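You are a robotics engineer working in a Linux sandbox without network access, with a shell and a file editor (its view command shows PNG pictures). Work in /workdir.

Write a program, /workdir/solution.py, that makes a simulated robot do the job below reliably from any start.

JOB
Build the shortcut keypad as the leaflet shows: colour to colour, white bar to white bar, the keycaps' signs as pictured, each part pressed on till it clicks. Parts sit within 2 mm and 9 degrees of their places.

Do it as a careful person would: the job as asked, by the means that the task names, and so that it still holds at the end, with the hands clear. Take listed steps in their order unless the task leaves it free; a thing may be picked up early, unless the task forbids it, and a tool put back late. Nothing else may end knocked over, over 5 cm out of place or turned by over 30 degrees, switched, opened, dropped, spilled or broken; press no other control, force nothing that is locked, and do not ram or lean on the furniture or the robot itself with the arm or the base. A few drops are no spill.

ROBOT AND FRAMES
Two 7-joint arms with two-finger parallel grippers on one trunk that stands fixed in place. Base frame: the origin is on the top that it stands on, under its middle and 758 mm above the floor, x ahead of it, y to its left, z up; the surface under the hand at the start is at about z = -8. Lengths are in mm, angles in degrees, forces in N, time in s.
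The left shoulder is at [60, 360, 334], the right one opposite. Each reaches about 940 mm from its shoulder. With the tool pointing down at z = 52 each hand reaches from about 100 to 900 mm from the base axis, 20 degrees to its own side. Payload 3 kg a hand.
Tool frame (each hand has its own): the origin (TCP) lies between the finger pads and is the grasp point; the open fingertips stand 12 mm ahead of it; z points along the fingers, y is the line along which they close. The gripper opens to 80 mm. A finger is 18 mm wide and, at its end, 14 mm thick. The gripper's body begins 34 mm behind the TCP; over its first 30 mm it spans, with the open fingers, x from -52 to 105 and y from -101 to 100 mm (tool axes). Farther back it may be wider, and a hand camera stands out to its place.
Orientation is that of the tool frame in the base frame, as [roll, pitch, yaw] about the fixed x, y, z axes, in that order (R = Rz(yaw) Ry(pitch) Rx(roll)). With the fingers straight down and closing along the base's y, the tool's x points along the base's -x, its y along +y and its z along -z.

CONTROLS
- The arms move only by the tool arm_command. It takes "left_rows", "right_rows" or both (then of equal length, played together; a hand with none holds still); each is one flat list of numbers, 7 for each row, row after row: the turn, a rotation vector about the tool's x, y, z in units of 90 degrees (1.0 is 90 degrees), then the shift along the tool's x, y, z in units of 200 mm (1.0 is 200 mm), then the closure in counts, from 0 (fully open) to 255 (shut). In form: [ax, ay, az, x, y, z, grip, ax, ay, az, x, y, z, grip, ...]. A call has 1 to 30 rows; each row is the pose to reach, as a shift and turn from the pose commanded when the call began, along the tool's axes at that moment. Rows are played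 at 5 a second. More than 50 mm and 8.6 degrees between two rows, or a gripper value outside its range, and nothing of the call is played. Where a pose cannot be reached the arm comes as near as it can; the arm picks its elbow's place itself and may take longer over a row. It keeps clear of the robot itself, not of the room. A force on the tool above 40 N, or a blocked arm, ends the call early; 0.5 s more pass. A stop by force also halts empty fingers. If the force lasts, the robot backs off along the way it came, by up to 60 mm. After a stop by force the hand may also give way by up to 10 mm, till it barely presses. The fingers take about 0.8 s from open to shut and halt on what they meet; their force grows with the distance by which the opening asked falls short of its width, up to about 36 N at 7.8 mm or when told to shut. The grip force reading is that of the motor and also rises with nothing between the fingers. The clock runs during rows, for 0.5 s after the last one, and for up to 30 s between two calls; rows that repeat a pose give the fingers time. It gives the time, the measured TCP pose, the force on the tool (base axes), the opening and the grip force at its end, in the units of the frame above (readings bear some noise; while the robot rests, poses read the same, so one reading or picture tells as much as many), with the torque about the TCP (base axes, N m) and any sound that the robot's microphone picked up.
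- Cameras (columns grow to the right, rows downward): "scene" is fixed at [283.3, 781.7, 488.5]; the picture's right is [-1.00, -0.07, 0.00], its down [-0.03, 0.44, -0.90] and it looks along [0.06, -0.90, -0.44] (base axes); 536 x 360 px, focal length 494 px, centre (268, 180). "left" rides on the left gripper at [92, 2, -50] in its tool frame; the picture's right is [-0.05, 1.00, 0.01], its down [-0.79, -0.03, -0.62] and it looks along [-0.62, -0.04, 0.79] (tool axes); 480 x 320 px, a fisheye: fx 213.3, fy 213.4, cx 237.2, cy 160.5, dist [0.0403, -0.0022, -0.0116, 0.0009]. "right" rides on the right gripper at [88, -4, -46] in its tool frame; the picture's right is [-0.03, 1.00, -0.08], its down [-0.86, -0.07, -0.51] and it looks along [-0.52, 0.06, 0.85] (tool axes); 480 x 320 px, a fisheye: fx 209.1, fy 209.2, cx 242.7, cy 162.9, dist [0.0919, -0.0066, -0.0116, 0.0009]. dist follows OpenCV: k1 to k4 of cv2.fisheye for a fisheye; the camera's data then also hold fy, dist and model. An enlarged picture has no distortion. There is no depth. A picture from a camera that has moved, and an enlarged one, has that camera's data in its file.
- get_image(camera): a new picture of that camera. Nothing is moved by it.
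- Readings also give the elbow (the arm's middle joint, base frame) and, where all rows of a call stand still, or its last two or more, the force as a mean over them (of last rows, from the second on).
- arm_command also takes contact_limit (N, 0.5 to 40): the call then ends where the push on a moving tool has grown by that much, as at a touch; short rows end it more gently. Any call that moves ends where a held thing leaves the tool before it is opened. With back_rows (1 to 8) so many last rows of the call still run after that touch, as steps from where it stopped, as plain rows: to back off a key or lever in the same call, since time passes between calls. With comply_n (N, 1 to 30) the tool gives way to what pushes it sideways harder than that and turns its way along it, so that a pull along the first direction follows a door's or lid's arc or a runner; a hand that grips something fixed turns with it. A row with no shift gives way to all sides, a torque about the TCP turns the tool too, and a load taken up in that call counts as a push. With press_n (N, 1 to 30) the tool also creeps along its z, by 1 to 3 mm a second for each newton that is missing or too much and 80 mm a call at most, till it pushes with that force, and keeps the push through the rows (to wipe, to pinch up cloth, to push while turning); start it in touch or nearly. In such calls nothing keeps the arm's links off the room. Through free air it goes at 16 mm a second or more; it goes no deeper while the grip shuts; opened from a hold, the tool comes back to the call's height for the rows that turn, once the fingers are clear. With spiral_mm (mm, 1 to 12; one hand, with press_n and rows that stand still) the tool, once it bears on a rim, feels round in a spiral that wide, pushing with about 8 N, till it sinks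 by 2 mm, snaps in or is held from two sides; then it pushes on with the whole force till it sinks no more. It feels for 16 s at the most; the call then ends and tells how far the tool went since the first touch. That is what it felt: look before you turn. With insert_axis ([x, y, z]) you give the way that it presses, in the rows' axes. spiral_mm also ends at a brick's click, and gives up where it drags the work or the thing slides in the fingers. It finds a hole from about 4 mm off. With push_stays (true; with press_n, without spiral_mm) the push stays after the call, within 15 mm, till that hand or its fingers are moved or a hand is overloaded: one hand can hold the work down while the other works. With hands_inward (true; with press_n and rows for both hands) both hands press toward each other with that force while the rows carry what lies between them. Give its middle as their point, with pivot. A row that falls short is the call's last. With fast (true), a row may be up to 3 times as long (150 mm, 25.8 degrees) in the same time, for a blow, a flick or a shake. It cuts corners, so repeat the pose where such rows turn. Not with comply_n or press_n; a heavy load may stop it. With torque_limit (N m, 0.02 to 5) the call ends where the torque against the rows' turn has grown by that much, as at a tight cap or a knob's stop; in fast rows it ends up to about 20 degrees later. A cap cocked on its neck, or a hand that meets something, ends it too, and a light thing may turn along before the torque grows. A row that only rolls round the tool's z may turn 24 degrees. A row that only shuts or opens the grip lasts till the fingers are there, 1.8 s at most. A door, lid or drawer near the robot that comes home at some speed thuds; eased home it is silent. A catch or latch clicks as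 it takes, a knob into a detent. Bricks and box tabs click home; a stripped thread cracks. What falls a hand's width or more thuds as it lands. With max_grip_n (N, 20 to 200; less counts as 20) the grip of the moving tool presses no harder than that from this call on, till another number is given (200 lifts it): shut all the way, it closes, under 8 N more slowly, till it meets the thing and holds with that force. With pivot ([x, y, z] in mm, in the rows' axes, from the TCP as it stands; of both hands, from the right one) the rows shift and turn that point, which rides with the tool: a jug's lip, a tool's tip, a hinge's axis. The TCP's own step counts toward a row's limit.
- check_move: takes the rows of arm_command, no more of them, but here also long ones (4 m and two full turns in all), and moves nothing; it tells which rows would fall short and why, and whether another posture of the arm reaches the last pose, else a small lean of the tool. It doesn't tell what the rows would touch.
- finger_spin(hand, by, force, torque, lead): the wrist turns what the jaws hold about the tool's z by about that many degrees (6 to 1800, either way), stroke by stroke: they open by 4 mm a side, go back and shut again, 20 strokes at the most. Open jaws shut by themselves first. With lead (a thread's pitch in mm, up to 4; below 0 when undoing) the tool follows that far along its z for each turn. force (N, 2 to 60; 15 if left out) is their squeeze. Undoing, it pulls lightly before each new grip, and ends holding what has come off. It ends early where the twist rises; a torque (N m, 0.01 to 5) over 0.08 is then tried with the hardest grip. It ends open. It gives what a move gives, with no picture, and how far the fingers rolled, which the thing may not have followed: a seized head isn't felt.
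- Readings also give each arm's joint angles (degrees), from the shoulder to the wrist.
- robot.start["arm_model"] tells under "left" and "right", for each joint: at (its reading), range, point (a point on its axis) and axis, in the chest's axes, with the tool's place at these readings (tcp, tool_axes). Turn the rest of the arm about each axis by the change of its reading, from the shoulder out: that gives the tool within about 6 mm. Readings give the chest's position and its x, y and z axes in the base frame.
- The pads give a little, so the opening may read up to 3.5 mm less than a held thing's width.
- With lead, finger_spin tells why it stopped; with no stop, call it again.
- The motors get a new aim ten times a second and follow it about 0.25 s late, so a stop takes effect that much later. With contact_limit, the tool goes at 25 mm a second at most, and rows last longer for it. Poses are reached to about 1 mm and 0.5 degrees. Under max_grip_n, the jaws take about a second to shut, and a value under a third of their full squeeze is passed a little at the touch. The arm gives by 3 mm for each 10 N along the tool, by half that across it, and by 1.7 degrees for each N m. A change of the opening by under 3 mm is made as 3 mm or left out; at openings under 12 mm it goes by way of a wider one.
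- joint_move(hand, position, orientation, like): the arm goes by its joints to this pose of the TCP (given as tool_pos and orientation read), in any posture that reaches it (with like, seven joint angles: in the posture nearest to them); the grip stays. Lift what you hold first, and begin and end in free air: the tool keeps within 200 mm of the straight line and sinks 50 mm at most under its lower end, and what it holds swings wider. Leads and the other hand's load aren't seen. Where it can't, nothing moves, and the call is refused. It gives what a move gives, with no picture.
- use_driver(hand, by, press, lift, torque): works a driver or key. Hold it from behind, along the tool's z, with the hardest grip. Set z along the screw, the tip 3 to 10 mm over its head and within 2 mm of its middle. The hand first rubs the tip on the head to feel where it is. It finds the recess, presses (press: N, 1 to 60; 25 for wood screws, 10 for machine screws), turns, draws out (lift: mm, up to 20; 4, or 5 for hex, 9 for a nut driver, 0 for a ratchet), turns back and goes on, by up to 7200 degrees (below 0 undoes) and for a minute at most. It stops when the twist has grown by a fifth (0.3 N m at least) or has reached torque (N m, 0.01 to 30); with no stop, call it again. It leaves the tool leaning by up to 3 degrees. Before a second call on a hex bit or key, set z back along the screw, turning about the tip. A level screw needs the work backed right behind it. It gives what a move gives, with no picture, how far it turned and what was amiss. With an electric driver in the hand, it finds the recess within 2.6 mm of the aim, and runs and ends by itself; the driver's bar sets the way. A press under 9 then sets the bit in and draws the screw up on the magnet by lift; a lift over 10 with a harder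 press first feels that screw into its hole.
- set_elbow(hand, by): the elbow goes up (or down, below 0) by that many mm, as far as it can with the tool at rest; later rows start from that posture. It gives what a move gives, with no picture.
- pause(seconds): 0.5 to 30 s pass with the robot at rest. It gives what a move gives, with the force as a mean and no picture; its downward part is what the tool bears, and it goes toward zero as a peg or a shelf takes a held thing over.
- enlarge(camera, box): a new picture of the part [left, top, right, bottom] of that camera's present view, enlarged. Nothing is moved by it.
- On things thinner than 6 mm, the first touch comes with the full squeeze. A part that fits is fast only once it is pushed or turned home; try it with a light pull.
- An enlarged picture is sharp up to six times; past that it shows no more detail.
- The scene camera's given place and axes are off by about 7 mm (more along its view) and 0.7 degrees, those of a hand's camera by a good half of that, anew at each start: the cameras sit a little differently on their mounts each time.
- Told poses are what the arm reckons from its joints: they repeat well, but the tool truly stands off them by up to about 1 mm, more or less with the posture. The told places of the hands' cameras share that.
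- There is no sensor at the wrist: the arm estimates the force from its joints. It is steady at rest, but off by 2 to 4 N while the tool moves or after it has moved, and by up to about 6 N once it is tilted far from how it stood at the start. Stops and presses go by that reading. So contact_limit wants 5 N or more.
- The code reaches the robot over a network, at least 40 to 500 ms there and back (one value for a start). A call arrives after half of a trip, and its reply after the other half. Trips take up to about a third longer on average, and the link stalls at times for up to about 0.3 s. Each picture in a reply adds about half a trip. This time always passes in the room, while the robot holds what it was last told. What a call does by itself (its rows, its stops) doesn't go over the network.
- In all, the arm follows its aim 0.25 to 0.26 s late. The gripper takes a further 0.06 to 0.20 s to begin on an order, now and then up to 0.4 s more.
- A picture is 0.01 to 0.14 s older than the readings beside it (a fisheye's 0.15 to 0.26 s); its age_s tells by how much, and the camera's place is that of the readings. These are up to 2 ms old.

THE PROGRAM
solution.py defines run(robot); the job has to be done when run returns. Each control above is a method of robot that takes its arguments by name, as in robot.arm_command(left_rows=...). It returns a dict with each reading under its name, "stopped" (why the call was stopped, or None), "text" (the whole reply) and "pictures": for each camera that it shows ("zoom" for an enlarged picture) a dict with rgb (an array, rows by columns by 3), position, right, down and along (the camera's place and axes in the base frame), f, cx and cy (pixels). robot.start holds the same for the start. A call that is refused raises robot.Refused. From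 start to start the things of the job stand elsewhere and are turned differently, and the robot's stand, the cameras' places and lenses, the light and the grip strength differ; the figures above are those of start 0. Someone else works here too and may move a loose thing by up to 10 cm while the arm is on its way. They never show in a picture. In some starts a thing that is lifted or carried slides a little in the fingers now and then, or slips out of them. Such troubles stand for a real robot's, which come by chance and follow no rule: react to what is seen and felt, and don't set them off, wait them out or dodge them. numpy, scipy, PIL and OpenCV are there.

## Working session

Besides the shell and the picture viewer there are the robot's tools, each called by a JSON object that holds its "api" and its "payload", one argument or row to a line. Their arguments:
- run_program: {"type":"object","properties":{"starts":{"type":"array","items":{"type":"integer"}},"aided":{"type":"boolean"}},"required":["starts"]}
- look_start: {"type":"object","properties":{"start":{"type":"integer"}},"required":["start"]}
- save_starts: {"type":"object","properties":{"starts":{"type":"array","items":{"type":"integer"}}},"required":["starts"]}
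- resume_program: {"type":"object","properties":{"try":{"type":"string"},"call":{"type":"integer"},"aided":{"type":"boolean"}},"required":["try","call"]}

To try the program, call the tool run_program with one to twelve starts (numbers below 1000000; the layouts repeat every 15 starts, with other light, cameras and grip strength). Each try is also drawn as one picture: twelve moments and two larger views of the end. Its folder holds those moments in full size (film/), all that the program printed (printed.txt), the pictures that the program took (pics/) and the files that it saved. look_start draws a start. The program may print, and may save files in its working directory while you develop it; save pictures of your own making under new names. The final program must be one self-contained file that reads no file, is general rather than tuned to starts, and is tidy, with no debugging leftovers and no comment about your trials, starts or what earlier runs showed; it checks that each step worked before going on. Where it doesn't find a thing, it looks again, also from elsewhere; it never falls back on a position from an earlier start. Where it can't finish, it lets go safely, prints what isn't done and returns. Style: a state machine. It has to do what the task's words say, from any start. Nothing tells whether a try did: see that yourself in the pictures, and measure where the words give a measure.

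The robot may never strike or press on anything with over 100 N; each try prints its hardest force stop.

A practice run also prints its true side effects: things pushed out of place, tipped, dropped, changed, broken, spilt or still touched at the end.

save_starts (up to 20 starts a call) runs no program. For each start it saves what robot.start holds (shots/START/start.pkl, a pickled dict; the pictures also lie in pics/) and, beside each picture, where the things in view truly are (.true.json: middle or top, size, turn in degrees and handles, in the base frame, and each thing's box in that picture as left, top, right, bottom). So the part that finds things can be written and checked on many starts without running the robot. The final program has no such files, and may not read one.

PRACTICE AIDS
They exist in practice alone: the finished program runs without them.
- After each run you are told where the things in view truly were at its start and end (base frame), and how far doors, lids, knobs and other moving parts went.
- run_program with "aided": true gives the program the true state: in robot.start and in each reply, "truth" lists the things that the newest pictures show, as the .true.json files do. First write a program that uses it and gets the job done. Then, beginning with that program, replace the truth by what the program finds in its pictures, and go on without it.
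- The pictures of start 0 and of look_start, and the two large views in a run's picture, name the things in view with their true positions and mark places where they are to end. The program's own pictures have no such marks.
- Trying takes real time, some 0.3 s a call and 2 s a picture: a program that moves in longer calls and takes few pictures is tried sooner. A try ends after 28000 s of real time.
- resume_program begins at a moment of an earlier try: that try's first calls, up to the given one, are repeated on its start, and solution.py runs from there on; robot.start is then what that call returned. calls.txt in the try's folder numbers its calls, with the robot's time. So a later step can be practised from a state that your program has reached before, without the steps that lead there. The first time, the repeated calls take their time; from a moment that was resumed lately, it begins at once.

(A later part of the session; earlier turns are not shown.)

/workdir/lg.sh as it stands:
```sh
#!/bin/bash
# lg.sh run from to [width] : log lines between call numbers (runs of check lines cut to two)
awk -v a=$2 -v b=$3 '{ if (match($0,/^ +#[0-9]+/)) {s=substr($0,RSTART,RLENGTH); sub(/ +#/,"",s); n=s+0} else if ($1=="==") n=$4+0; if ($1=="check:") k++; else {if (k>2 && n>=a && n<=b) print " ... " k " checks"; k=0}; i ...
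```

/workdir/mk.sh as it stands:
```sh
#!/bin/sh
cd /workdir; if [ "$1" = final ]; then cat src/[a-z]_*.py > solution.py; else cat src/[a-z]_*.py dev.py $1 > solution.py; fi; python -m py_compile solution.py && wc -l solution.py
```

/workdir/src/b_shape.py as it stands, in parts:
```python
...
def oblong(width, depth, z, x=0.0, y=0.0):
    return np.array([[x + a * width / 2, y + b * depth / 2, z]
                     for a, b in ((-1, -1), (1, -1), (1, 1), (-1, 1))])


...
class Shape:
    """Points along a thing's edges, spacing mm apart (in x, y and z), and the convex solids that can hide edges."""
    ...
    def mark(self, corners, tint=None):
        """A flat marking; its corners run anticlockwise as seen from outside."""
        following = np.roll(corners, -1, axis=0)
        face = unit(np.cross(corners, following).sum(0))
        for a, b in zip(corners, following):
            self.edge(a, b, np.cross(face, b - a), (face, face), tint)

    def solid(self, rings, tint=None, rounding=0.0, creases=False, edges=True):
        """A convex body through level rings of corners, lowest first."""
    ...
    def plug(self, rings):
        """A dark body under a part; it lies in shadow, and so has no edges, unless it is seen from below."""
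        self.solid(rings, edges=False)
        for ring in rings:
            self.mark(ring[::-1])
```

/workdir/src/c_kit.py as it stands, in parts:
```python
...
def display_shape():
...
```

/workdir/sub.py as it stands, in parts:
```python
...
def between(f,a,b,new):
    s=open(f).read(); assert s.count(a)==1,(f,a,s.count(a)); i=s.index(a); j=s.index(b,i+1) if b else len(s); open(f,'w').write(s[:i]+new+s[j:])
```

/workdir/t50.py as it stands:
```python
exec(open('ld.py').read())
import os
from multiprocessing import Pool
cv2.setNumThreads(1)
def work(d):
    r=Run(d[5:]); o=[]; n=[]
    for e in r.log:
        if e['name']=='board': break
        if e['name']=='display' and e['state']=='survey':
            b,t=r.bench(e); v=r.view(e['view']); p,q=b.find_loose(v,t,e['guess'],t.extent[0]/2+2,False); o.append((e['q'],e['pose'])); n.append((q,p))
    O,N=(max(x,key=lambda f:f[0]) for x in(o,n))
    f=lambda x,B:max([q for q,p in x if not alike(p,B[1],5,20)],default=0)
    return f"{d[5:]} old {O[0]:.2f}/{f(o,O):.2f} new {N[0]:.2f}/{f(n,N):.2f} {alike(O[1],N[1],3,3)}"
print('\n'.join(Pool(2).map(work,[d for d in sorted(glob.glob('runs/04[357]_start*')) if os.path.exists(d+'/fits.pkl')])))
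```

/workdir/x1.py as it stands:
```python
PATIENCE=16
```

```bash
cd /workdir && cat > e.py <<'E'
from sub import *
between("src/c_kit.py","def display_shape():","def finger_shape",'''def display_shape():
    shape = Shape((2.5, 1.25, 1.07))
    shape.solid([oblong(39.63, 18.44, z) for z in (6.68, 13.93)], None, 0.44, True)
    shape.plug([oblong(21.0, 3.6, 0), oblong(23.0, 5.6, 1.2), oblong(23.0, 5.6, 6.3)])
    shape.mark(oblong(34.88, 12.16, 14.87, 0, -1.66))
    shape.spacing = 1.37
    shape.mark(oblong(15.56, 2.8, 14.93, 0, 7.05), ("white", "dark"))
    return shape


''')
E
python e.py && sed -i 's/{alike(O\[1\],N\[1\],3,3)}"/{alike(O[1],N[1],3,3) or show(inv(O[1])@N[1])}"/' t50.py && python t50.py | sed 's/_start/ /' | paste - - && python t49.py
```

```text
043 19 old 0.89/0.38 new 0.89/0.37 True	043 21 old 0.92/0.34 new 0.90/0.30 True
043 25 old 0.85/0.45 new 0.86/0.46 True	043 26 old 0.67/0.28 new 0.67/0.31 True
043 28 old 0.89/0.36 new 0.89/0.43 True	043 29 old 0.89/0.39 new 0.91/0.43 True
045 105 old 0.93/0.23 new 0.91/0.28 True	045 106 old 0.89/0.24 new 0.88/0.26 True
045 107 old 0.83/0.31 new 0.85/0.34 [1.   0.99 3.81][0. 0. 0.]	045 108 old 0.93/0.26 new 0.89/0.33 True
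045 109 old 0.90/0.27 new 0.89/0.42 True	045 110 old 0.90/0.50 new 0.89/0.48 True
045 111 old 0.76/0.25 new 0.82/0.33 True	045 112 old 0.92/0.27 new 0.89/0.30 True
045 113 old 0.87/0.24 new 0.87/0.35 True	045 114 old 0.76/0.24 new 0.71/0.24 [0.77 0.62 3.98][ 0.  0. -0.]
047 105 old 0.92/0.24 new 0.92/0.24 True	047 108 old 0.92/0.26 new 0.87/0.28 True
047 113 old 0.88/0.24 new 0.88/0.26 True	047 114 old 0.79/0.24 new 0.77/0.19 True
047 115 old 0.86/0.29 new 0.84/0.33 True	047 116 old 0.80/0.34 new 0.81/0.30 True
047 117 old 0.90/0.25 new 0.91/0.34 True	047 118 old 0.79/0.44 new 0.81/0.42 True
047 119 old 0.86/0.25 new 0.86/0.27 True	047 120 old 0.85/0.24 new 0.87/0.28 True
approach 106 oldq q along up angle oldalong oldup: med [ 0.93  0.95  0.08 -0.03  0.11  0.    0.  ] sd [0.06 0.04 0.4  0.06 0.08 0.   0.  ]
carry 34 oldq q along up angle oldalong oldup: med [ 0.94  0.96  0.46 -0.07  0.62  0.06  0.02] sd [0.05 0.05 0.62 0.47 0.53 0.88 0.47]
align 47 oldq q along up angle oldalong oldup: med [ 0.89  0.94  0.08  0.    0.68 -0.13 -0.  ] sd [0.08 0.05 0.54 0.43 0.46 1.02 0.55]
check 36 oldq q along up angle oldalong oldup: med [ 0.92  0.94 -0.5  -0.    0.2  -0.57  0.04] sd [0.07 0.05 0.61 0.21 0.2  0.59 0.09]
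040_start16 27 carry [ 0.95  0.96  1.99 -2.06  0.36  1.77 -2.08]
040_start16 29 align [ 0.92  0.94  1.59 -1.92  0.31  1.63 -1.96]
042_start104 27 carry [ 0.94  1.    1.26 -1.26  3.29  0.63 -1.21]
042_start104 29 align [ 0.89  0.98  1.14 -1.27  3.28  0.53 -1.22]
043_start28 30 carry [ 0.87  0.83 -1.41  0.22  0.51 -1.59  0.24]
045_start106 30 align [ 0.89  0.95 -1.33 -0.34  0.44 -1.36 -0.38]
045_start110 28 carry [0.95 0.79 0.71 0.19 1.33 0.44 0.18]
045_start110 30 align [0.98 0.79 0.38 0.26 1.15 0.21 0.26]
```

```bash
cd /workdir && ./mk.sh x1.py
```

```text
2082 solution.py
```

{"api": "run_program", "payload": {
  "starts": [118,121,122,123,124,125,126,127,128,129,130,131]
}}

```text
start 118: the program ran to its end; ended at 815 s after 631 calls; force stops 0; side effects: none; picture: runs/048_start118/film.png
truly, at the start (base frame, mm): keypad case middle [325.0, 126.0, 10.0], turned 5.0 degrees; red key switch middle [324.0, -64.0, 25.0], turned 121.0 degrees; red keycap middle [263.0, -1.0, 23.0], turned 163.0 degrees; green key switch middle [211.0, -117.0, 25.0], turned -33.0 degrees; green keycap middle [274.0, -81.0, 23.0], turned 42.0 degrees; yellow key switch middle [334.0, -14.0, 25.0], turned 24.0 degrees; yellow keycap middle [261.0, -42.0, 23.0], turned 167.0 degrees; blue key switch middle [216.0, -63.0, 25.0], turned -107.0 degrees; blue keycap middle [223.0, -20.0, 23.0], turned -133.0 degrees; orange key switch middle [313.0, -105.0, 25.0], turned 43.0 degrees; orange keycap middle [266.0, -116.0, 23.0], turned 68.0 degrees; purple key switch middle [209.0, 18.0, 25.0], turned 178.0 degrees; purple keycap middle [331.0, 21.0, 23.0], turned 21.0 degrees; volume knob middle [210.0, -153.0, 25.0], turned -170.0 degrees; volume knob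 middle [279.0, -160.0, 25.0], turned -137.0 degrees; display middle [340.0, -146.0, 25.0], turned 92.0 degrees
truly, at the end (base frame, mm): keypad case middle [324.0, 127.0, 10.0], turned 5.0 degrees; red key switch middle [271.0, 127.0, 16.0], turned 5.0 degrees; red keycap middle [271.0, 127.0, 26.0], turned 94.0 degrees; green keycap middle [302.0, 129.0, 26.0], turned 4.0 degrees; yellow key switch middle [333.0, 132.0, 16.0], turned 5.0 degrees; yellow keycap middle [333.0, 132.0, 26.0], turned -176.0 degrees; blue keycap middle [274.0, 86.0, 26.0], turned -176.0 degrees; orange key switch middle [305.0, 88.0, 16.0], turned 4.0 degrees; orange keycap middle [305.0, 88.0, 26.0], turned 5.0 degrees; purple keycap middle [336.0, 91.0, 26.0], turned 4.0 degrees; volume knob middle [373.0, 160.0, 24.0], turned -75.0 degrees; volume knob middle [378.0, 104.0, 24.0], turned -12.0 degrees; display middle [299.0, 169.0, 15.0], turned 5.0 degrees; keypad leaflet middle [515.0, -45.0, 131.0], turned -102.0 degrees; keypad parts board middle [265.0, -74.0, 9.0], turned -89.0 degrees; laptop lid middle [393.0, 406.0, 9.0], turned to -0.0 degrees (shut 0.0, open 110.0)
truly, parts that move: laptop lid turns from 0 (shut) to 110 (open) degrees: -0 at the start, -0 to -0 on the way, -0 at the end
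[169] Setback in carry: no way leads there
[361] Setback in approach: the yellow keycap is not where it was
[631] The keypad is built.
['calibrate', 'survey', 'set_down:yellow switch', 'survey'] pics 156 real 858

start 121: the program ran to its end; ended at 1195 s after 869 calls; force stops 0; side effects: none; picture: runs/048_start121/film.png
truly, at the start (base frame, mm): keypad case middle [321.0, -156.0, 6.0], turned 20.0 degrees; red key switch middle [341.0, -360.0, 21.0], turned 16.0 degrees; red keycap middle [396.0, -362.0, 19.0], turned -97.0 degrees; green key switch middle [354.0, -411.0, 21.0], turned -8.0 degrees; green keycap middle [343.0, -321.0, 19.0], turned 154.0 degrees; yellow key switch middle [385.0, -315.0, 21.0], turned 143.0 degrees; yellow keycap middle [332.0, -452.0, 19.0], turned 9.0 degrees; blue key switch middle [415.0, -388.0, 21.0], turned 40.0 degrees; blue keycap middle [432.0, -417.0, 19.0], turned 1.0 degrees; orange key switch middle [382.0, -431.0, 21.0], turned 39.0 degrees; orange keycap middle [289.0, -376.0, 19.0], turned -13.0 degrees; purple key switch middle [285.0, -345.0, 21.0], turned 8.0 degrees; purple keycap middle [319.0, -399.0, 19.0], turned -16.0 degrees; volume knob middle [316.0, -510.0, 21.0], turned 77.0 degrees; volume knob middle [394.0, -488.0, 21.0], turned 37.0 degrees; display middle [432.0, -472.0, 21.0], turned 107.0 degrees
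truly, at the end (base frame, mm): keypad case middle [318.0, -157.0, 6.0], turned 20.0 degrees; red key switch middle [268.0, -171.0, 13.0], turned 21.0 degrees; red keycap middle [268.0, -171.0, 22.0], turned 20.0 degrees; green key switch middle [297.0, -161.0, 13.0], turned 20.0 degrees; green keycap middle [297.0, -161.0, 22.0], turned 20.0 degrees; yellow key switch middle [325.0, -150.0, 13.0], turned 20.0 degrees; yellow keycap middle [325.0, -150.0, 22.0], turned 20.0 degrees; blue key switch middle [282.0, -209.0, 13.0], turned 20.0 degrees; blue keycap middle [282.0, -209.0, 22.0], turned 20.0 degrees; orange key switch middle [310.0, -199.0, 13.0], turned 20.0 degrees; orange keycap middle [310.0, -199.0, 22.0], turned 20.0 degrees; purple key switch middle [339.0, -188.0, 13.0], turned 20.0 degrees; purple keycap middle [339.0, -188.0, 22.0], turned 20.0 degrees; volume knob middle [375.0, -165.0, 20.0], turned 61.0 degrees; volume knob middle [356.0, -113.0, 20.0], turned 92.0 degrees; display middle [283.0, -124.0, 11.0], turned 20.0 degrees
[376] Setback in grip: the blue switch can't be carried there with this grasp
[552] Setback in approach: the orange keycap is not where it was
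[567] Setback in survey: stopped in row 6 (right hand): the arm was blocked (arm near the robot's body); the commanded pose is now the measured one
[601] Setback in carry: stopped in row 8 (right hand): the arm was blocked (arm near the robot's body); the commanded pose is now the measured one
[631] Setback in grip: the orange keycap can't be carried there with this grasp
[707] Setback in approach: no way leads there
[796] Setback in approach: the knob is not where it was
[821] Setback in carry: stopped in row 7 (right hand): the held thing left the tool; the commanded pose is now the measured one
[869] The keypad is built.
['calibrate', 'survey', 'calibrate', 'set_down:blue switch', 'survey', 'survey', 'set_down:orange keycap', 'survey', 'survey'] pics 187 real 1183

start 122: the program ran to its end; ended at 660 s after 546 calls; force stops 0; side effects: none; picture: runs/048_start122/film.png
truly, at the start (base frame, mm): keypad case middle [318.0, 139.0, 8.0], turned 113.0 degrees; red key switch middle [266.0, -127.0, 23.0], turned 80.0 degrees; red keycap middle [347.0, -78.0, 21.0], turned -24.0 degrees; green key switch middle [348.0, -38.0, 23.0], turned 23.0 degrees; green keycap middle [240.0, -27.0, 21.0], turned 101.0 degrees; yellow key switch middle [285.0, 1.0, 23.0], turned 1.0 degrees; yellow keycap middle [288.0, -159.0, 21.0], turned -83.0 degrees; blue key switch middle [241.0, 17.0, 23.0], turned 83.0 degrees; blue keycap middle [250.0, -71.0, 21.0], turned 130.0 degrees; orange key switch middle [348.0, 5.0, 23.0], turned -41.0 degrees; orange keycap middle [230.0, -125.0, 21.0], turned -90.0 degrees; purple key switch middle [285.0, -50.0, 23.0], turned -157.0 degrees; purple keycap middle [297.0, -94.0, 21.0], turned 147.0 degrees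; volume knob middle [325.0, -134.0, 23.0], turned -13.0 degrees; volume knob middle [231.0, -161.0, 23.0], turned -87.0 degrees; display middle [332.0, -177.0, 22.0], turned 86.0 degrees
truly, at the end (base frame, mm): keypad case middle [316.0, 142.0, 8.0], turned 113.0 degrees; red keycap middle [332.0, 94.0, 24.0], turned -67.0 degrees; green keycap middle [320.0, 122.0, 24.0], turned 113.0 degrees; yellow keycap middle [308.0, 149.0, 24.0], turned -67.0 degrees; blue keycap middle [369.0, 110.0, 24.0], turned 114.0 degrees; orange keycap middle [357.0, 137.0, 24.0], turned -67.0 degrees; purple keycap middle [345.0, 165.0, 24.0], turned -157.0 degrees; volume knob middle [320.0, 199.0, 22.0], turned 130.0 degrees; volume knob middle [270.0, 177.0, 22.0], turned -94.0 degrees; display middle [285.0, 106.0, 13.0], turned 113.0 degrees; keypad leaflet middle [588.0, 61.0, 118.0], turned -90.0 degrees; keypad parts board middle [286.0, -89.0, 7.0], turned -94.0 degrees; laptop lid middle [354.0, 450.0, 8.0], turned to -0.0 degrees (shut 0.0, open 110.0); laptop middle [354.0, 450.0, -1.0], turned -90.0 degrees
truly, parts that move: laptop lid turns from 0 (shut) to 110 (open) degrees: -0 at the start, -0 to -0 on the way, -0 at the end
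[546] The keypad is built.
['calibrate', 'survey'] pics 142 real 741

start 123: the program ran to its end; ended at 946 s after 756 calls; force stops 0; side effects: none; picture: runs/048_start123/film.png
truly, at the start (base frame, mm): keypad case middle [260.0, -185.0, 9.0], turned 100.0 degrees; red key switch middle [308.0, -315.0, 24.0], turned 5.0 degrees; red keycap middle [418.0, -397.0, 22.0], turned -143.0 degrees; green key switch middle [371.0, -310.0, 24.0], turned 130.0 degrees; green keycap middle [451.0, -413.0, 22.0], turned -77.0 degrees; yellow key switch middle [335.0, -412.0, 24.0], turned -157.0 degrees; yellow keycap middle [430.0, -291.0, 22.0], turned 135.0 degrees; blue key switch middle [325.0, -372.0, 24.0], turned -46.0 degrees; blue keycap middle [385.0, -433.0, 22.0], turned 132.0 degrees; orange key switch middle [332.0, -442.0, 24.0], turned 86.0 degrees; orange keycap middle [370.0, -344.0, 22.0], turned 88.0 degrees; purple key switch middle [434.0, -343.0, 24.0], turned -159.0 degrees; purple keycap middle [379.0, -376.0, 22.0], turned 100.0 degrees; volume knob middle [339.0, -476.0, 24.0], turned -39.0 degrees; volume knob middle [405.0, -480.0, 24.0], turned -166.0 degrees; display middle [447.0, -469.0, 23.0], turned 100.0 degrees
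truly, at the end (base frame, mm): keypad case middle [261.0, -184.0, 9.0], turned 100.0 degrees; red key switch middle [266.0, -237.0, 15.0], turned 100.0 degrees; red keycap middle [266.0, -237.0, 25.0], turned 9.0 degrees; green key switch middle [261.0, -206.0, 15.0], turned 99.0 degrees; green keycap middle [261.0, -206.0, 25.0], turned 100.0 degrees; yellow key switch middle [256.0, -175.0, 15.0], turned 100.0 degrees; yellow keycap middle [256.0, -175.0, 25.0], turned -80.0 degrees; blue key switch middle [306.0, -230.0, 15.0], turned 100.0 degrees; blue keycap middle [306.0, -230.0, 25.0], turned 99.0 degrees; orange key switch middle [301.0, -199.0, 15.0], turned 100.0 degrees; orange keycap middle [301.0, -199.0, 25.0], turned 99.0 degrees; purple key switch middle [296.0, -169.0, 15.0], turned 100.0 degrees; purple keycap middle [296.0, -169.0, 25.0], turned 99.0 degrees; volume knob middle [224.0, -138.0, 23.0], turned 25.0 degrees; volume knob middle [279.0, -129.0, 23.0], turned -94.0 degrees; display middle [221.0, -213.0, 14.0], turned 100.0 degrees
[756] The keypad is built.
['calibrate', 'survey', 'set_down:display', 'calibrate', 'set_down:purple switch', 'set_down:green keycap', 'push:knob'] pics 158 real 946

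start 124: the program ran to its end; ended at 780 s after 659 calls; force stops 0; side effects: none; picture: runs/048_start124/film.png
truly, at the start (base frame, mm): keypad case middle [246.0, 77.0, 16.0], turned -30.0 degrees; red key switch middle [337.0, -120.0, 30.0], turned 122.0 degrees; yellow key switch middle [279.0, -119.0, 30.0], turned -158.0 degrees; yellow keycap middle [322.0, -154.0, 28.0], turned 65.0 degrees; blue key switch middle [322.0, -210.0, 30.0], turned -85.0 degrees; blue keycap middle [269.0, -72.0, 28.0], turned 61.0 degrees; orange key switch middle [336.0, -86.0, 30.0], turned 22.0 degrees; orange keycap middle [273.0, -157.0, 28.0], turned -115.0 degrees; volume knob middle [301.0, -244.0, 31.0], turned 48.0 degrees; display middle [346.0, -249.0, 30.0], turned 92.0 degrees; pencil middle [485.0, -406.0, 76.0], turned -78.0 degrees; pencil middle [470.0, -375.0, 76.0], turned 103.0 degrees; pen pot middle [477.0, -390.0, 49.0], turned -71.0 degrees; keypad leaflet middle [524.0, -68.0, 135.0], turned -96.0 degrees; desk lamp middle [404.0, -546.0, 228.0], turned -150.0 degrees; notebook cover middle [302.0, -442.0, 17.0], turned to -0.0 degrees (shut 0.0, open 170.0)
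truly, at the end (base frame, mm): keypad case middle [245.0, 81.0, 16.0], turned -29.0 degrees; red key switch middle [202.0, 109.0, 22.0], turned -29.0 degrees; red keycap middle [202.0, 109.0, 31.0], turned -119.0 degrees; green keycap middle [229.0, 95.0, 31.0], turned -29.0 degrees; yellow key switch middle [256.0, 80.0, 22.0], turned -30.0 degrees; yellow keycap middle [256.0, 80.0, 31.0], turned -29.0 degrees; blue key switch middle [182.0, 74.0, 22.0], turned -29.0 degrees; blue keycap middle [182.0, 74.0, 31.0], turned -29.0 degrees; orange key switch middle [209.0, 59.0, 22.0], turned -29.0 degrees; orange keycap middle [209.0, 59.0, 31.0], turned -29.0 degrees; volume knob middle [304.0, 81.0, 30.0], turned 92.0 degrees; volume knob middle [277.0, 33.0, 30.0], turned 77.0 degrees; display middle [248.0, 129.0, 21.0], turned -29.0 degrees; keypad leaflet middle [524.0, -68.0, 135.0], turned -96.0 degrees; keypad parts board middle [286.0, -165.0, 14.0], turned -95.0 degrees; laptop lid middle [358.0, 369.0, 15.0], turned to -0.0 degrees (shut 0.0, open 110.0)
truly, parts that move: notebook cover turns from 0 (shut) to 170 (open) degrees: -0 at the start, -0 to -0 on the way, -0 at the end; laptop lid turns from 0 (shut) to 110 (open) degrees: -0 at the start, -0 to -0 on the way, -0 at the end; wide desk drawer slides from 0 (shut) to 340 (open) mm: 0 at the start, 0 to 0 on the way, 0 at the end
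[134] Setback in align: the display has slid too far
[659] The keypad is built.
['calibrate', 'survey', 'set_down:display', 'push:orange switch', 'push:knob'] pics 170 real 873

start 125: the program ran to its end; ended at 794 s after 619 calls; force stops 0; side effects: none; picture: runs/048_start125/film.png
truly, at the start (base frame, mm): keypad case middle [258.0, 177.0, 14.0], turned -107.0 degrees; red key switch middle [238.0, -47.0, 29.0], turned 45.0 degrees; red keycap middle [341.0, -19.0, 27.0], turned 15.0 degrees; green key switch middle [244.0, -79.0, 29.0], turned 34.0 degrees; green keycap middle [310.0, -42.0, 27.0], turned -118.0 degrees; yellow key switch middle [311.0, 5.0, 29.0], turned 115.0 degrees; yellow keycap middle [350.0, -102.0, 27.0], turned -172.0 degrees; blue key switch middle [271.0, 63.0, 29.0], turned 57.0 degrees; blue keycap middle [297.0, -94.0, 27.0], turned -96.0 degrees; orange key switch middle [321.0, 42.0, 29.0], turned -139.0 degrees; orange keycap middle [347.0, -69.0, 27.0], turned 94.0 degrees; purple key switch middle [247.0, 0.0, 29.0], turned 152.0 degrees; purple keycap middle [370.0, 26.0, 27.0], turned 126.0 degrees; volume knob middle [227.0, -144.0, 29.0], turned 171.0 degrees; volume knob middle [286.0, -136.0, 29.0], turned -16.0 degrees; display middle [318.0, -156.0, 29.0], turned 76.0 degrees
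truly, at the end (base frame, mm): keypad case middle [258.0, 177.0, 14.0], turned -107.0 degrees; red key switch middle [277.0, 227.0, 20.0], turned -107.0 degrees; red keycap middle [277.0, 227.0, 30.0], turned 73.0 degrees; green key switch middle [268.0, 196.0, 20.0], turned -107.0 degrees; green keycap middle [268.0, 196.0, 30.0], turned -107.0 degrees; yellow key switch middle [259.0, 166.0, 20.0], turned -106.0 degrees; yellow keycap middle [259.0, 166.0, 30.0], turned -107.0 degrees; blue key switch middle [238.0, 239.0, 20.0], turned -107.0 degrees; blue keycap middle [238.0, 239.0, 30.0], turned -107.0 degrees; orange key switch middle [228.0, 208.0, 20.0], turned -107.0 degrees; orange keycap middle [228.0, 208.0, 30.0], turned 73.0 degrees; purple key switch middle [219.0, 178.0, 20.0], turned -107.0 degrees; purple keycap middle [219.0, 178.0, 30.0], turned -106.0 degrees; volume knob middle [217.0, 135.0, 28.0], turned -116.0 degrees; volume knob middle [271.0, 118.0, 28.0], turned 87.0 degrees; display middle [307.0, 185.0, 19.0], turned -107.0 degrees
[619] The keypad is built.
['calibrate', 'survey', 'push:purple switch', 'push:blue switch'] pics 148 real 853

start 126: the program ran to its end; ended at 643 s after 566 calls; force stops 0; side effects: none; picture: runs/048_start126/film.png
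truly, at the start (base frame, mm): keypad case middle [278.0, 112.0, 10.0], turned -169.0 degrees; red key switch middle [207.0, -164.0, 24.0], turned 147.0 degrees; red keycap middle [289.0, -127.0, 22.0], turned 156.0 degrees; green key switch middle [238.0, -135.0, 24.0], turned -64.0 degrees; green keycap middle [264.0, -181.0, 22.0], turned 44.0 degrees; yellow key switch middle [204.0, -96.0, 24.0], turned 79.0 degrees; yellow keycap middle [312.0, -205.0, 22.0], turned 29.0 degrees; blue key switch middle [258.0, -93.0, 24.0], turned 157.0 degrees; blue keycap middle [306.0, -171.0, 22.0], turned -61.0 degrees; orange key switch middle [207.0, -223.0, 24.0], turned 145.0 degrees; orange keycap middle [263.0, -227.0, 22.0], turned 95.0 degrees; purple key switch middle [202.0, -132.0, 24.0], turned 29.0 degrees; purple keycap middle [288.0, -73.0, 22.0], turned 102.0 degrees; volume knob middle [201.0, -257.0, 24.0], turned -30.0 degrees; volume knob middle [269.0, -259.0, 24.0], turned -159.0 degrees; display middle [319.0, -252.0, 24.0], turned 104.0 degrees
truly, at the end (base frame, mm): keypad case middle [276.0, 116.0, 10.0], turned -167.0 degrees; volume knob middle [222.0, 130.0, 23.0], turned 13.0 degrees; volume knob middle [234.0, 77.0, 23.0], turned -146.0 degrees; display middle [306.0, 79.0, 15.0], turned -167.0 degrees; keypad leaflet middle [520.0, -28.0, 125.0], turned -91.0 degrees; keypad parts board middle [254.0, -174.0, 8.0], turned -91.0 degrees; laptop lid middle [313.0, 381.0, 10.0], turned to -0.0 degrees (shut 0.0, open 110.0); laptop middle [313.0, 381.0, 0.0], turned -87.0 degrees
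truly, parts that move: laptop lid turns from 0 (shut) to 110 (open) degrees: -0 at the start, -0 to -0 on the way, -0 at the end
[566] The keypad is built.
['calibrate', 'survey', 'set_down:orange switch'] pics 144 real 720

start 127: the program ran to its end; ended at 691 s after 584 calls; force stops 0; side effects: none; picture: runs/048_start127/film.png
truly, at the start (base frame, mm): keypad case middle [237.0, 97.0, 14.0], turned -164.0 degrees; red key switch middle [325.0, -141.0, 29.0], turned 19.0 degrees; red keycap middle [306.0, -51.0, 27.0], turned -160.0 degrees; green key switch middle [187.0, -86.0, 29.0], turned 179.0 degrees; green keycap middle [267.0, -27.0, 27.0], turned 56.0 degrees; yellow key switch middle [271.0, -149.0, 29.0], turned 28.0 degrees; yellow keycap middle [238.0, -58.0, 27.0], turned 161.0 degrees; blue key switch middle [219.0, -169.0, 29.0], turned 103.0 degrees; blue keycap middle [198.0, -127.0, 27.0], turned 10.0 degrees; orange key switch middle [295.0, -106.0, 29.0], turned 35.0 degrees; orange keycap middle [175.0, -25.0, 27.0], turned 11.0 degrees; purple key switch middle [230.0, -23.0, 29.0], turned 45.0 degrees; purple keycap middle [255.0, -118.0, 27.0], turned -92.0 degrees; volume knob middle [215.0, -208.0, 29.0], turned -33.0 degrees; volume knob middle [262.0, -191.0, 29.0], turned -165.0 degrees; display middle [307.0, -188.0, 28.0], turned 104.0 degrees
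truly, at the end (base frame, mm): keypad case middle [237.0, 98.0, 14.0], turned -164.0 degrees; red keycap middle [287.0, 109.0, 30.0], turned -74.0 degrees; green keycap middle [258.0, 100.0, 30.0], turned -163.0 degrees; yellow keycap middle [229.0, 92.0, 30.0], turned -163.0 degrees; blue keycap middle [276.0, 148.0, 30.0], turned -164.0 degrees; orange keycap middle [247.0, 139.0, 30.0], turned -74.0 degrees; purple keycap middle [217.0, 130.0, 30.0], turned -74.0 degrees; volume knob middle [180.0, 109.0, 28.0], turned -21.0 degrees; volume knob middle [196.0, 56.0, 28.0], turned -149.0 degrees; display middle [269.0, 63.0, 19.0], turned -163.0 degrees; keypad leaflet middle [515.0, 50.0, 137.0], turned -83.0 degrees; keypad parts board middle [249.0, -113.0, 13.0], turned -78.0 degrees
[430] Setback in approach: the orange keycap is not where it was
[584] The keypad is built.
['calibrate', 'survey', 'survey'] pics 148 real 771

start 128: the program ran to its end; ended at 804 s after 597 calls; force stops 0; side effects: none; picture: runs/048_start128/film.png
truly, at the start (base frame, mm): keypad case middle [333.0, 96.0, 8.0], turned 19.0 degrees; red key switch middle [216.0, -218.0, 23.0], turned -14.0 degrees; red keycap middle [315.0, -116.0, 21.0], turned -61.0 degrees; green key switch middle [247.0, -200.0, 23.0], turned 131.0 degrees; green keycap middle [220.0, -168.0, 21.0], turned 148.0 degrees; yellow key switch middle [278.0, -130.0, 23.0], turned -50.0 degrees; yellow keycap middle [255.0, -245.0, 21.0], turned 22.0 degrees; blue key switch middle [245.0, -49.0, 23.0], turned 166.0 degrees; blue keycap middle [318.0, -155.0, 21.0], turned -47.0 degrees; orange key switch middle [265.0, -97.0, 23.0], turned -34.0 degrees; orange keycap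 middle [237.0, -80.0, 21.0], turned 86.0 degrees; purple key switch middle [311.0, -76.0, 23.0], turned 21.0 degrees; purple keycap middle [224.0, -133.0, 21.0], turned -41.0 degrees; volume knob middle [356.0, -82.0, 23.0], turned -59.0 degrees; volume knob middle [329.0, -196.0, 23.0], turned -121.0 degrees; display middle [305.0, -244.0, 23.0], turned 76.0 degrees
truly, at the end (base frame, mm): keypad case middle [332.0, 96.0, 8.0], turned 18.0 degrees; red key switch middle [282.0, 84.0, 14.0], turned 18.0 degrees; red keycap middle [282.0, 84.0, 24.0], turned -162.0 degrees; green key switch middle [311.0, 93.0, 14.0], turned 18.0 degrees; green keycap middle [311.0, 93.0, 24.0], turned 18.0 degrees; yellow key switch middle [340.0, 103.0, 14.0], turned 18.0 degrees; yellow keycap middle [340.0, 103.0, 24.0], turned -163.0 degrees; blue key switch middle [295.0, 46.0, 14.0], turned 18.0 degrees; blue keycap middle [295.0, 46.0, 24.0], turned -162.0 degrees; orange key switch middle [323.0, 56.0, 14.0], turned 18.0 degrees; orange keycap middle [323.0, 56.0, 24.0], turned 109.0 degrees; purple key switch middle [352.0, 65.0, 14.0], turned 19.0 degrees; purple keycap middle [352.0, 65.0, 24.0], turned 18.0 degrees; volume knob middle [388.0, 87.0, 22.0], turned -71.0 degrees; volume knob middle [370.0, 139.0, 22.0], turned -133.0 degrees; display middle [299.0, 130.0, 13.0], turned 18.0 degrees
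[597] The keypad is built.
['calibrate', 'survey', 'push:purple switch', 'push:knob'] pics 156 real 864

start 129: the program ran to its end; ended at 840 s after 655 calls; force stops 0; side effects: none; picture: runs/048_start129/film.png
truly, at the start (base frame, mm): keypad case middle [212.0, 258.0, 7.0], turned -162.0 degrees; red key switch middle [296.0, 113.0, 22.0], turned -158.0 degrees; red keycap middle [292.0, -15.0, 20.0], turned 76.0 degrees; green key switch middle [247.0, 81.0, 22.0], turned -86.0 degrees; green keycap middle [238.0, 111.0, 20.0], turned -167.0 degrees; yellow key switch middle [235.0, -31.0, 22.0], turned -134.0 degrees; yellow keycap middle [304.0, 27.0, 20.0], turned 106.0 degrees; blue key switch middle [174.0, 13.0, 22.0], turned -176.0 degrees; blue keycap middle [249.0, -72.0, 20.0], turned 11.0 degrees; orange key switch middle [247.0, 30.0, 22.0], turned 43.0 degrees; orange keycap middle [196.0, 115.0, 20.0], turned 155.0 degrees; purple key switch middle [301.0, 63.0, 22.0], turned 82.0 degrees; purple keycap middle [181.0, -19.0, 20.0], turned 23.0 degrees; volume knob middle [190.0, -49.0, 22.0], turned -128.0 degrees; volume knob middle [186.0, 79.0, 22.0], turned -169.0 degrees; display middle [293.0, -63.0, 22.0], turned 92.0 degrees
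truly, at the end (base frame, mm): keypad case middle [229.0, 235.0, 7.0], turned -146.0 degrees; red key switch middle [276.0, 262.0, 13.0], turned -146.0 degrees; red keycap middle [276.0, 262.0, 23.0], turned 36.0 degrees; green key switch middle [249.0, 244.0, 13.0], turned -146.0 degrees; green keycap middle [249.0, 244.0, 23.0], turned -146.0 degrees; yellow key switch middle [223.0, 227.0, 13.0], turned -146.0 degrees; yellow keycap middle [223.0, 227.0, 23.0], turned -146.0 degrees; blue key switch middle [253.0, 296.0, 13.0], turned -146.0 degrees; blue keycap middle [253.0, 296.0, 23.0], turned 34.0 degrees; orange key switch middle [226.0, 279.0, 13.0], turned -147.0 degrees; orange keycap middle [226.0, 279.0, 23.0], turned -146.0 degrees; purple key switch middle [200.0, 261.0, 13.0], turned -146.0 degrees; purple keycap middle [200.0, 261.0, 23.0], turned 34.0 degrees; volume knob middle [170.0, 229.0, 21.0], turned -125.0 degrees; volume knob middle [202.0, 182.0, 21.0], turned -105.0 degrees; display middle [272.0, 211.0, 12.0], turned -147.0 degrees
[397] Setback in approach: the green keycap is not where it was
[655] The keypad is built.
['calibrate', 'find_case', 'survey', 'push:green switch', 'survey'] pics 156 real 909

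start 130: the program ran to its end; ended at 823 s after 557 calls; force stops 0; side effects: none; picture: runs/048_start130/film.png
truly, at the start (base frame, mm): keypad case middle [248.0, 107.0, 10.0], turned -1.0 degrees; red key switch middle [340.0, -54.0, 24.0], turned 53.0 degrees; red keycap middle [206.0, -82.0, 23.0], turned -54.0 degrees; green key switch middle [271.0, -91.0, 24.0], turned 126.0 degrees; green keycap middle [234.0, 5.0, 23.0], turned -122.0 degrees; yellow key switch middle [326.0, -148.0, 24.0], turned -100.0 degrees; yellow keycap middle [283.0, -57.0, 23.0], turned 98.0 degrees; blue key switch middle [203.0, -120.0, 24.0], turned -163.0 degrees; blue keycap middle [241.0, -149.0, 23.0], turned -41.0 degrees; orange key switch middle [347.0, -23.0, 24.0], turned -109.0 degrees; orange keycap middle [230.0, -51.0, 23.0], turned 88.0 degrees; purple key switch middle [296.0, 5.0, 24.0], turned -132.0 degrees; purple keycap middle [324.0, -90.0, 23.0], turned 172.0 degrees; volume knob middle [181.0, -172.0, 25.0], turned -25.0 degrees; volume knob middle [236.0, -184.0, 25.0], turned -33.0 degrees; display middle [307.0, -189.0, 24.0], turned 79.0 degrees
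truly, at the end (base frame, mm): keypad case middle [245.0, 109.0, 10.0], turned -1.0 degrees; red key switch middle [194.0, 114.0, 16.0], turned -1.0 degrees; red keycap middle [194.0, 114.0, 26.0], turned -91.0 degrees; green key switch middle [224.0, 113.0, 16.0], turned -1.0 degrees; green keycap middle [224.0, 113.0, 26.0], turned -1.0 degrees; yellow key switch middle [255.0, 112.0, 16.0], turned -1.0 degrees; yellow keycap middle [255.0, 112.0, 26.0], turned 179.0 degrees; blue key switch middle [193.0, 73.0, 16.0], turned -1.0 degrees; blue keycap middle [193.0, 73.0, 26.0], turned 178.0 degrees; orange key switch middle [224.0, 73.0, 16.0], turned -1.0 degrees; orange keycap middle [224.0, 73.0, 26.0], turned 89.0 degrees; purple key switch middle [254.0, 72.0, 16.0], turned -1.0 degrees; purple keycap middle [254.0, 72.0, 26.0], turned 179.0 degrees; volume knob middle [296.0, 81.0, 24.0], turned 5.0 degrees; volume knob middle [297.0, 137.0, 24.0], turned 50.0 degrees; display middle [225.0, 152.0, 15.0], turned -2.0 degrees
[557] The keypad is built.
['calibrate', 'survey'] pics 145 real 828

start 131: the program ran to its end; ended at 961 s after 651 calls; force stops 0; side effects: none; picture: runs/048_start131/film.png
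truly, at the start (base frame, mm): keypad case middle [277.0, 193.0, 7.0], turned 136.0 degrees; red key switch middle [240.0, 36.0, 21.0], turned 97.0 degrees; red keycap middle [303.0, -61.0, 19.0], turned 131.0 degrees; green key switch middle [285.0, 6.0, 21.0], turned 76.0 degrees; green keycap middle [320.0, 21.0, 19.0], turned 177.0 degrees; yellow key switch middle [271.0, -73.0, 21.0], turned 164.0 degrees; yellow keycap middle [339.0, 59.0, 19.0], turned -133.0 degrees; blue key switch middle [367.0, -7.0, 21.0], turned -113.0 degrees; blue keycap middle [249.0, -12.0, 19.0], turned 107.0 degrees; orange key switch middle [269.0, -38.0, 21.0], turned -171.0 degrees; orange keycap middle [311.0, -23.0, 19.0], turned -81.0 degrees; purple key switch middle [269.0, 50.0, 21.0], turned -107.0 degrees; purple keycap middle [354.0, -52.0, 19.0], turned 173.0 degrees; volume knob middle [286.0, -119.0, 21.0], turned 135.0 degrees; volume knob middle [323.0, -98.0, 21.0], turned -3.0 degrees; display middle [363.0, -101.0, 21.0], turned 109.0 degrees
truly, at the end (base frame, mm): keypad case middle [276.0, 192.0, 7.0], turned 136.0 degrees; red keycap middle [310.0, 155.0, 22.0], turned 46.0 degrees; green key switch middle [289.0, 176.0, 13.0], turned 136.0 degrees; green keycap middle [289.0, 176.0, 22.0], turned 135.0 degrees; yellow keycap middle [267.0, 196.0, 22.0], turned -43.0 degrees; blue key switch middle [337.0, 183.0, 13.0], turned 136.0 degrees; blue keycap middle [337.0, 183.0, 22.0], turned -44.0 degrees; orange keycap middle [315.0, 204.0, 22.0], turned 136.0 degrees; purple key switch middle [294.0, 224.0, 13.0], turned 136.0 degrees; purple keycap middle [294.0, 224.0, 22.0], turned 136.0 degrees; volume knob middle [259.0, 245.0, 20.0], turned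 152.0 degrees; volume knob middle [222.0, 206.0, 20.0], turned 13.0 degrees; display middle [262.0, 148.0, 12.0], turned 136.0 degrees; keypad leaflet middle [518.0, 143.0, 131.0], turned -80.0 degrees; keypad parts board middle [308.0, -30.0, 6.0], turned -74.0 degrees
[651] The keypad is built.
['calibrate', 'survey', 'set_down:red switch', 'push:orange switch', 'set_down:blue switch', 'push:blue keycap'] pics 154 real 984
```

```bash
cd /workdir && rm -rf src_048 && cp -r src src_048 && for d in runs/04[78]_start*; do echo -n "$(basename $d | cut -c10-):$(grep -o 'snap' $d/log.txt | wc -l) "; done; echo; grep -ho "heard[^']*" runs/04[78]_start*/log.txt | sort | uniq -c; ./lg.sh 048_start124 88 160 190 | grep -vE "CENTRE|== (grip|recover)|PART|checks|check \(" | head -70
```

```text
105:15 108:15 113:15 114:15 115:15 116:15 117:15 118:0 119:15 120:15 118:15 121:15 122:15 123:15 124:15 125:15 126:15 127:15 128:15 129:15 130:15 131:15 
    315 heard: snap
 #88 3r [345.3, -249.5, 56.4] Fz -0.1 gap 49.0 
 #89 3r [345.4, -249.6, 56.6] Fz 0.1 gap 49.0 
 #90 10r {'contact_limit': 8} [345.6, -249.2, 42.1] Fz 0.6 gap 49.0 
 #91 2r [345.5, -249.2, 42.2] Fz 0.6 gap 39.4 
 #92 3r [345.9, -248.8, 65.1] Fz -0.9 gap 39.4 
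== carry call 92 t=122 real=167 left display
 #94 19r [248.1, 125.5, 63.2] Fz -0.8 gap 39.4 [ 20 3 26 172 -17 5 -56]
 find v29 case q=0.94 [229.51 91.02 19.18][ 0. -0. -29.4] d [ 0.24 -0.06 -0.41][ 0. -0. -0.] 
 find_held v30 display q=0.62 [249.18 129.06 47.1 ][ 2.1 -0.5 -29.2] d [-0.92 4.37 3.09][ 2.4 0. -0.1] hue 0.15 tilt 2 under 27.4
== align call 97 t=126 real=175 left display
 #98 5r [247.4, 122.1, 37.9] Fz 8.0 gap 39.4 
 find v31 case q=0.94 [229.26 90.9 19.22][ 0. -0. -29.3] d [-0.16 -0.23 -0.38][ 0. -0. 0.1] 
 find_held v32 display q=0.59 [247.63 124.84 21.9 ][ 0.1 0.6 -30.5] d [-0.24 -0.41 0.2 ][ 0. 0.8 -0.8] hue 0.00 tilt 1 under 2.2
 #101 3r [248.6, 122.5, 38.0] Fz 7.1 gap 39.4 
 #102 3r [248.4, 122.1, 37.9] Fz 7.4 gap 39.4 
 #103 3r [248.3, 122.2, 37.9] Fz 7.4 gap 39.4 
== insert call 103 t=135 real=186 left display
 #104 7r [248.3, 122.1, 37.8] Fz 29.1 gap 39.4 
 #105 2r [248.3, 122.1, 37.8] Fz 29.4 gap 39.4 
 #106 2r [248.3, 122.1, 37.7] Fz 28.1 gap 39.4 
 #107 2r [248.3, 122.1, 37.7] Fz 26.4 gap 39.4 
 #108 2r [248.3, 122.2, 37.6] Fz 26.8 gap 39.4 
 #109 7r [248.2, 122.2, 37.6] Fz 3.5 gap 39.4 
 #110 4r [247.9, 122.6, 38.3] Fz -0.8 gap 39.4 
== align call 110 t=144 real=198 left display
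 #111 3r [247.6, 122.6, 37.6] Fz 2.4 gap 39.4 
 find v33 case q=0.91 [229.39 90.78 19.15][ 0. -0. -29.4] d [ 0.17 -0.04 -0.44][ 0. -0. -0.1] 
 find_held v34 display q=0.58 [248.38 125.8 21.89][ 0.9 0.4 -29.3] d [-0.1 0.46 0.65][ 0.8 0.5 -0.1] hue 0.00 tilt 1 under 2.2
 #114 3r [247.8, 121.7, 37.4] Fz 8.9 gap 39.4 
 find v35 case q=0.88 [229.24 90.79 19.3 ][ 0. -0. -29.4] d [-0.15 -0.06 -0.3 ][ 0. -0. 0.] 
 find_held v36 display q=0.62 [248.89 125.41 22.01][ 1.6 -0.1 -29.4] d [-0.05 0.81 0.2 ][ 1.5 0.1 -0.1] hue 0.00 tilt 2 under 2.3
 #117 3r [247.8, 121.7, 37.4] Fz 8.7 gap 39.4 
 #118 3r [247.5, 121.3, 37.4] Fz 9.0 gap 39.4 
== insert call 118 t=152 real=212 left display
 #119 7r [247.6, 121.2, 37.3] Fz 29.3 gap 39.4 
 #120 2r [247.6, 121.2, 37.2] Fz 29.4 gap 39.4 
 #121 2r [247.6, 121.2, 37.2] Fz 28.3 gap 39.4 
 #122 2r [247.6, 121.2, 37.1] Fz 28.6 gap 39.4 
 #123 2r [247.6, 121.2, 37.1] Fz 27.3 gap 39.4 
 #124 7r [247.6, 121.2, 37.1] Fz 10.8 gap 39.4 
 #125 4r [247.3, 121.3, 37.1] Fz 4.5 gap 39.4 
== align call 125 t=161 real=223 left display
 #126 3r [246.7, 121.7, 37.1] Fz 5.0 gap 39.4 
 find v37 case q=0.74 [229.25 90.71 19.38][ 0. -0. -29.3] d [ 0.06 -0.07 -0.21][ 0. -0. 0.1] 
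 find_held v38 display q=0.59 [247.18 125.04 21.82][ 0. 0. -28.2] d [-0.13 -0.19 0.27][ 0.1 -0.2 1.2] hue 0.00 tilt 0 under 2.2
 #129 3r [246.8, 121.9, 37.0] Fz 14.1 gap 39.4 
 find v39 case q=0.76 [229.43 90.61 19.43][ 0. -0. -29.3] d [ 0.2 -0. -0.16][ 0. -0. -0.] 
 find_held v40 display q=0.59 [247.56 124.99 21.86][ -0.3 -0.2 -29. ] d [ 0.05 -0.02 0.11][-0.1 -0.2 0.4] hue 0.00 tilt 0 under 2.2
 #132 3r [247.0, 121.9, 37.1] Fz 18.5 gap 39.4 
 find v41 case q=0.81 [229.11 90.49 19.53][ 0. -0. -29.3] d [-0.22 -0.26 -0.07][ 0. -0. -0.] 
 find_held v42 display q=0.58 [247.48 125.14 22.02][ -0.3 -0.3 -29.2] d [-0.04 0.1 0.06][ 0.1 -0.2 0.3] hue 0.00 tilt 0 under 2.4
!! Setback in align: the display has slid too far
 #135 4r [249.5, 121.1, 60.0] Fz -0.1 gap 39.4 
== set_down call 135 t=170 real=242 left display
 #137 14r [251.2, -245.9, 53.1] Fz 0.2 gap 39.4 [ 41 44 31 107 -30 35 -46]
 #138 joint_move [ 49 41 23 108 -19 33 -52] [209.0, 137.8, 522.1] 
 #139 9r {'contact_limit': 8} [251.4, -245.6, 41.1] Fz 0.8 gap 39.4 ['stopped in row 9 (left hand): the force on the tool changed by as much as was asked; the commanded pose now li'] [ 50 43
 #140 2r [251.4, -245.6, 41.1] Fz 0.1 gap 49.6 
 #141 3r [251.0, -245.8, 64.9] Fz -1.0 gap 49.6 
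== approach call 141 t=180 real=253 left display
 PLAN cost 0.9 left yaw 0 rest None grasp 0/12 twist -107 radius 631 hand 99 fingers [23.19 2.45]
 #144 15r [217.1, -207.3, 97.1] Fz 1.8 gap 23.6 [ 40 31 33 122 -48 29 -114]
 #145 joint_move [ 73 26 1 125 -18 20 -134] [121.1, 157.8, 584.0] 
 find_loose v43 display q=0.92 [ 249.75 -246.23 23.18][ 0. 0. -44.8] d [ 0.77 -4.96 -3.18][ 0.1 -1.1 -0.8] hue 0.00 tilt 0 under 3.6
== approach call 146 t=186 real=258 left display
 PLAN cost 2.5 left yaw 0 rest None grasp -0/0 twist -17 radius 635 hand 90 fingers [49.22 8.11]
 #149 15r [214.6, -282.1, 106.5] Fz -1.1 gap 49.6 [ 51 40 28 101 -25 46 -43]
 find_loose v44 display q=0.93 [ 249.06 -246.77 23.17][ 0. 0. -44.7] d [-0.11 -0.87 -0.01][0. 0. 0.] hue 0.00 tilt 0 under 3.6
 #153 6r [249.2, -246.7, 56.5] Fz 0.8 gap 49.6 [ 48 42 26 106 -28 38 -45]
 #154 joint_move [ 55 40 18 106 -19 36 -50] [189.0, 128.9, 526.1] 
```

```bash
cd /workdir && ./lg.sh 048_start118 125 178 190 | grep -vE "CENTRE|== (recover)|PART|settle" | head -50
```

```text
 #125 3r [334.1, -12.5, 49.0] Fz 2.1 gap 19.4 
 #126 3r [334.0, -12.4, 49.0] Fz 2.1 gap 19.4 
 #127 3r [334.1, -12.5, 48.4] Fz 1.0 gap 19.4 
 #128 10r {'contact_limit': 8} [334.4, -12.6, 37.9] Fz 1.5 gap 19.4 
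 #129 2r [334.1, -13.1, 38.0] Fz 0.4 gap 14.4 
 #130 3r [333.8, -11.3, 57.5] Fz 0.7 gap 14.4 
== carry call 130 t=187 real=229 left yellow switch
 check (row 1: joint 5, 6 at its end; short by 4.0 mm and 1.0 degrees; another posture of the arm reaches the last pose)
 check (row 1: joint 5, 6 at its end; short by 4.0 mm and 1.0 degrees; another posture of the arm reaches the last pose)
 ... 36 checks
!! Setback in carry: no way leads there
 #170 2r [333.8, -11.3, 57.4] Fz 0.6 gap 14.4 
== set_down call 170 t=200 real=249 left yellow switch
 #172 9r [239.8, -87.6, 54.1] Fz 2.2 gap 14.4 [ 97 43 -30 106 -164 -32 62]
 #173 joint_move [ 98 44 -32 106 -162 -33 59] [65.0, 87.9, 513.8] 
 #174 10r {'contact_limit': 8} [239.5, -88.0, 38.3] Fz 2.8 gap 14.4 [ 102 47 -37 106 -152 -32 51]
 #175 2r [239.5, -88.0, 38.2] Fz 1.7 gap 24.5 
 #176 3r [239.8, -87.7, 58.4] Fz 0.8 gap 24.5 
== approach call 176 t=210 real=261 left yellow switch
 PLAN cost 0.1 left yaw 0 rest None grasp 0/0 twist 113 radius 483 hand 99 fingers [24.42 5.81]
 check (row 1: joint 5, 6 at its end; short by 18.0 mm and 1.0 degrees; another posture of the arm reaches the last pose)
```

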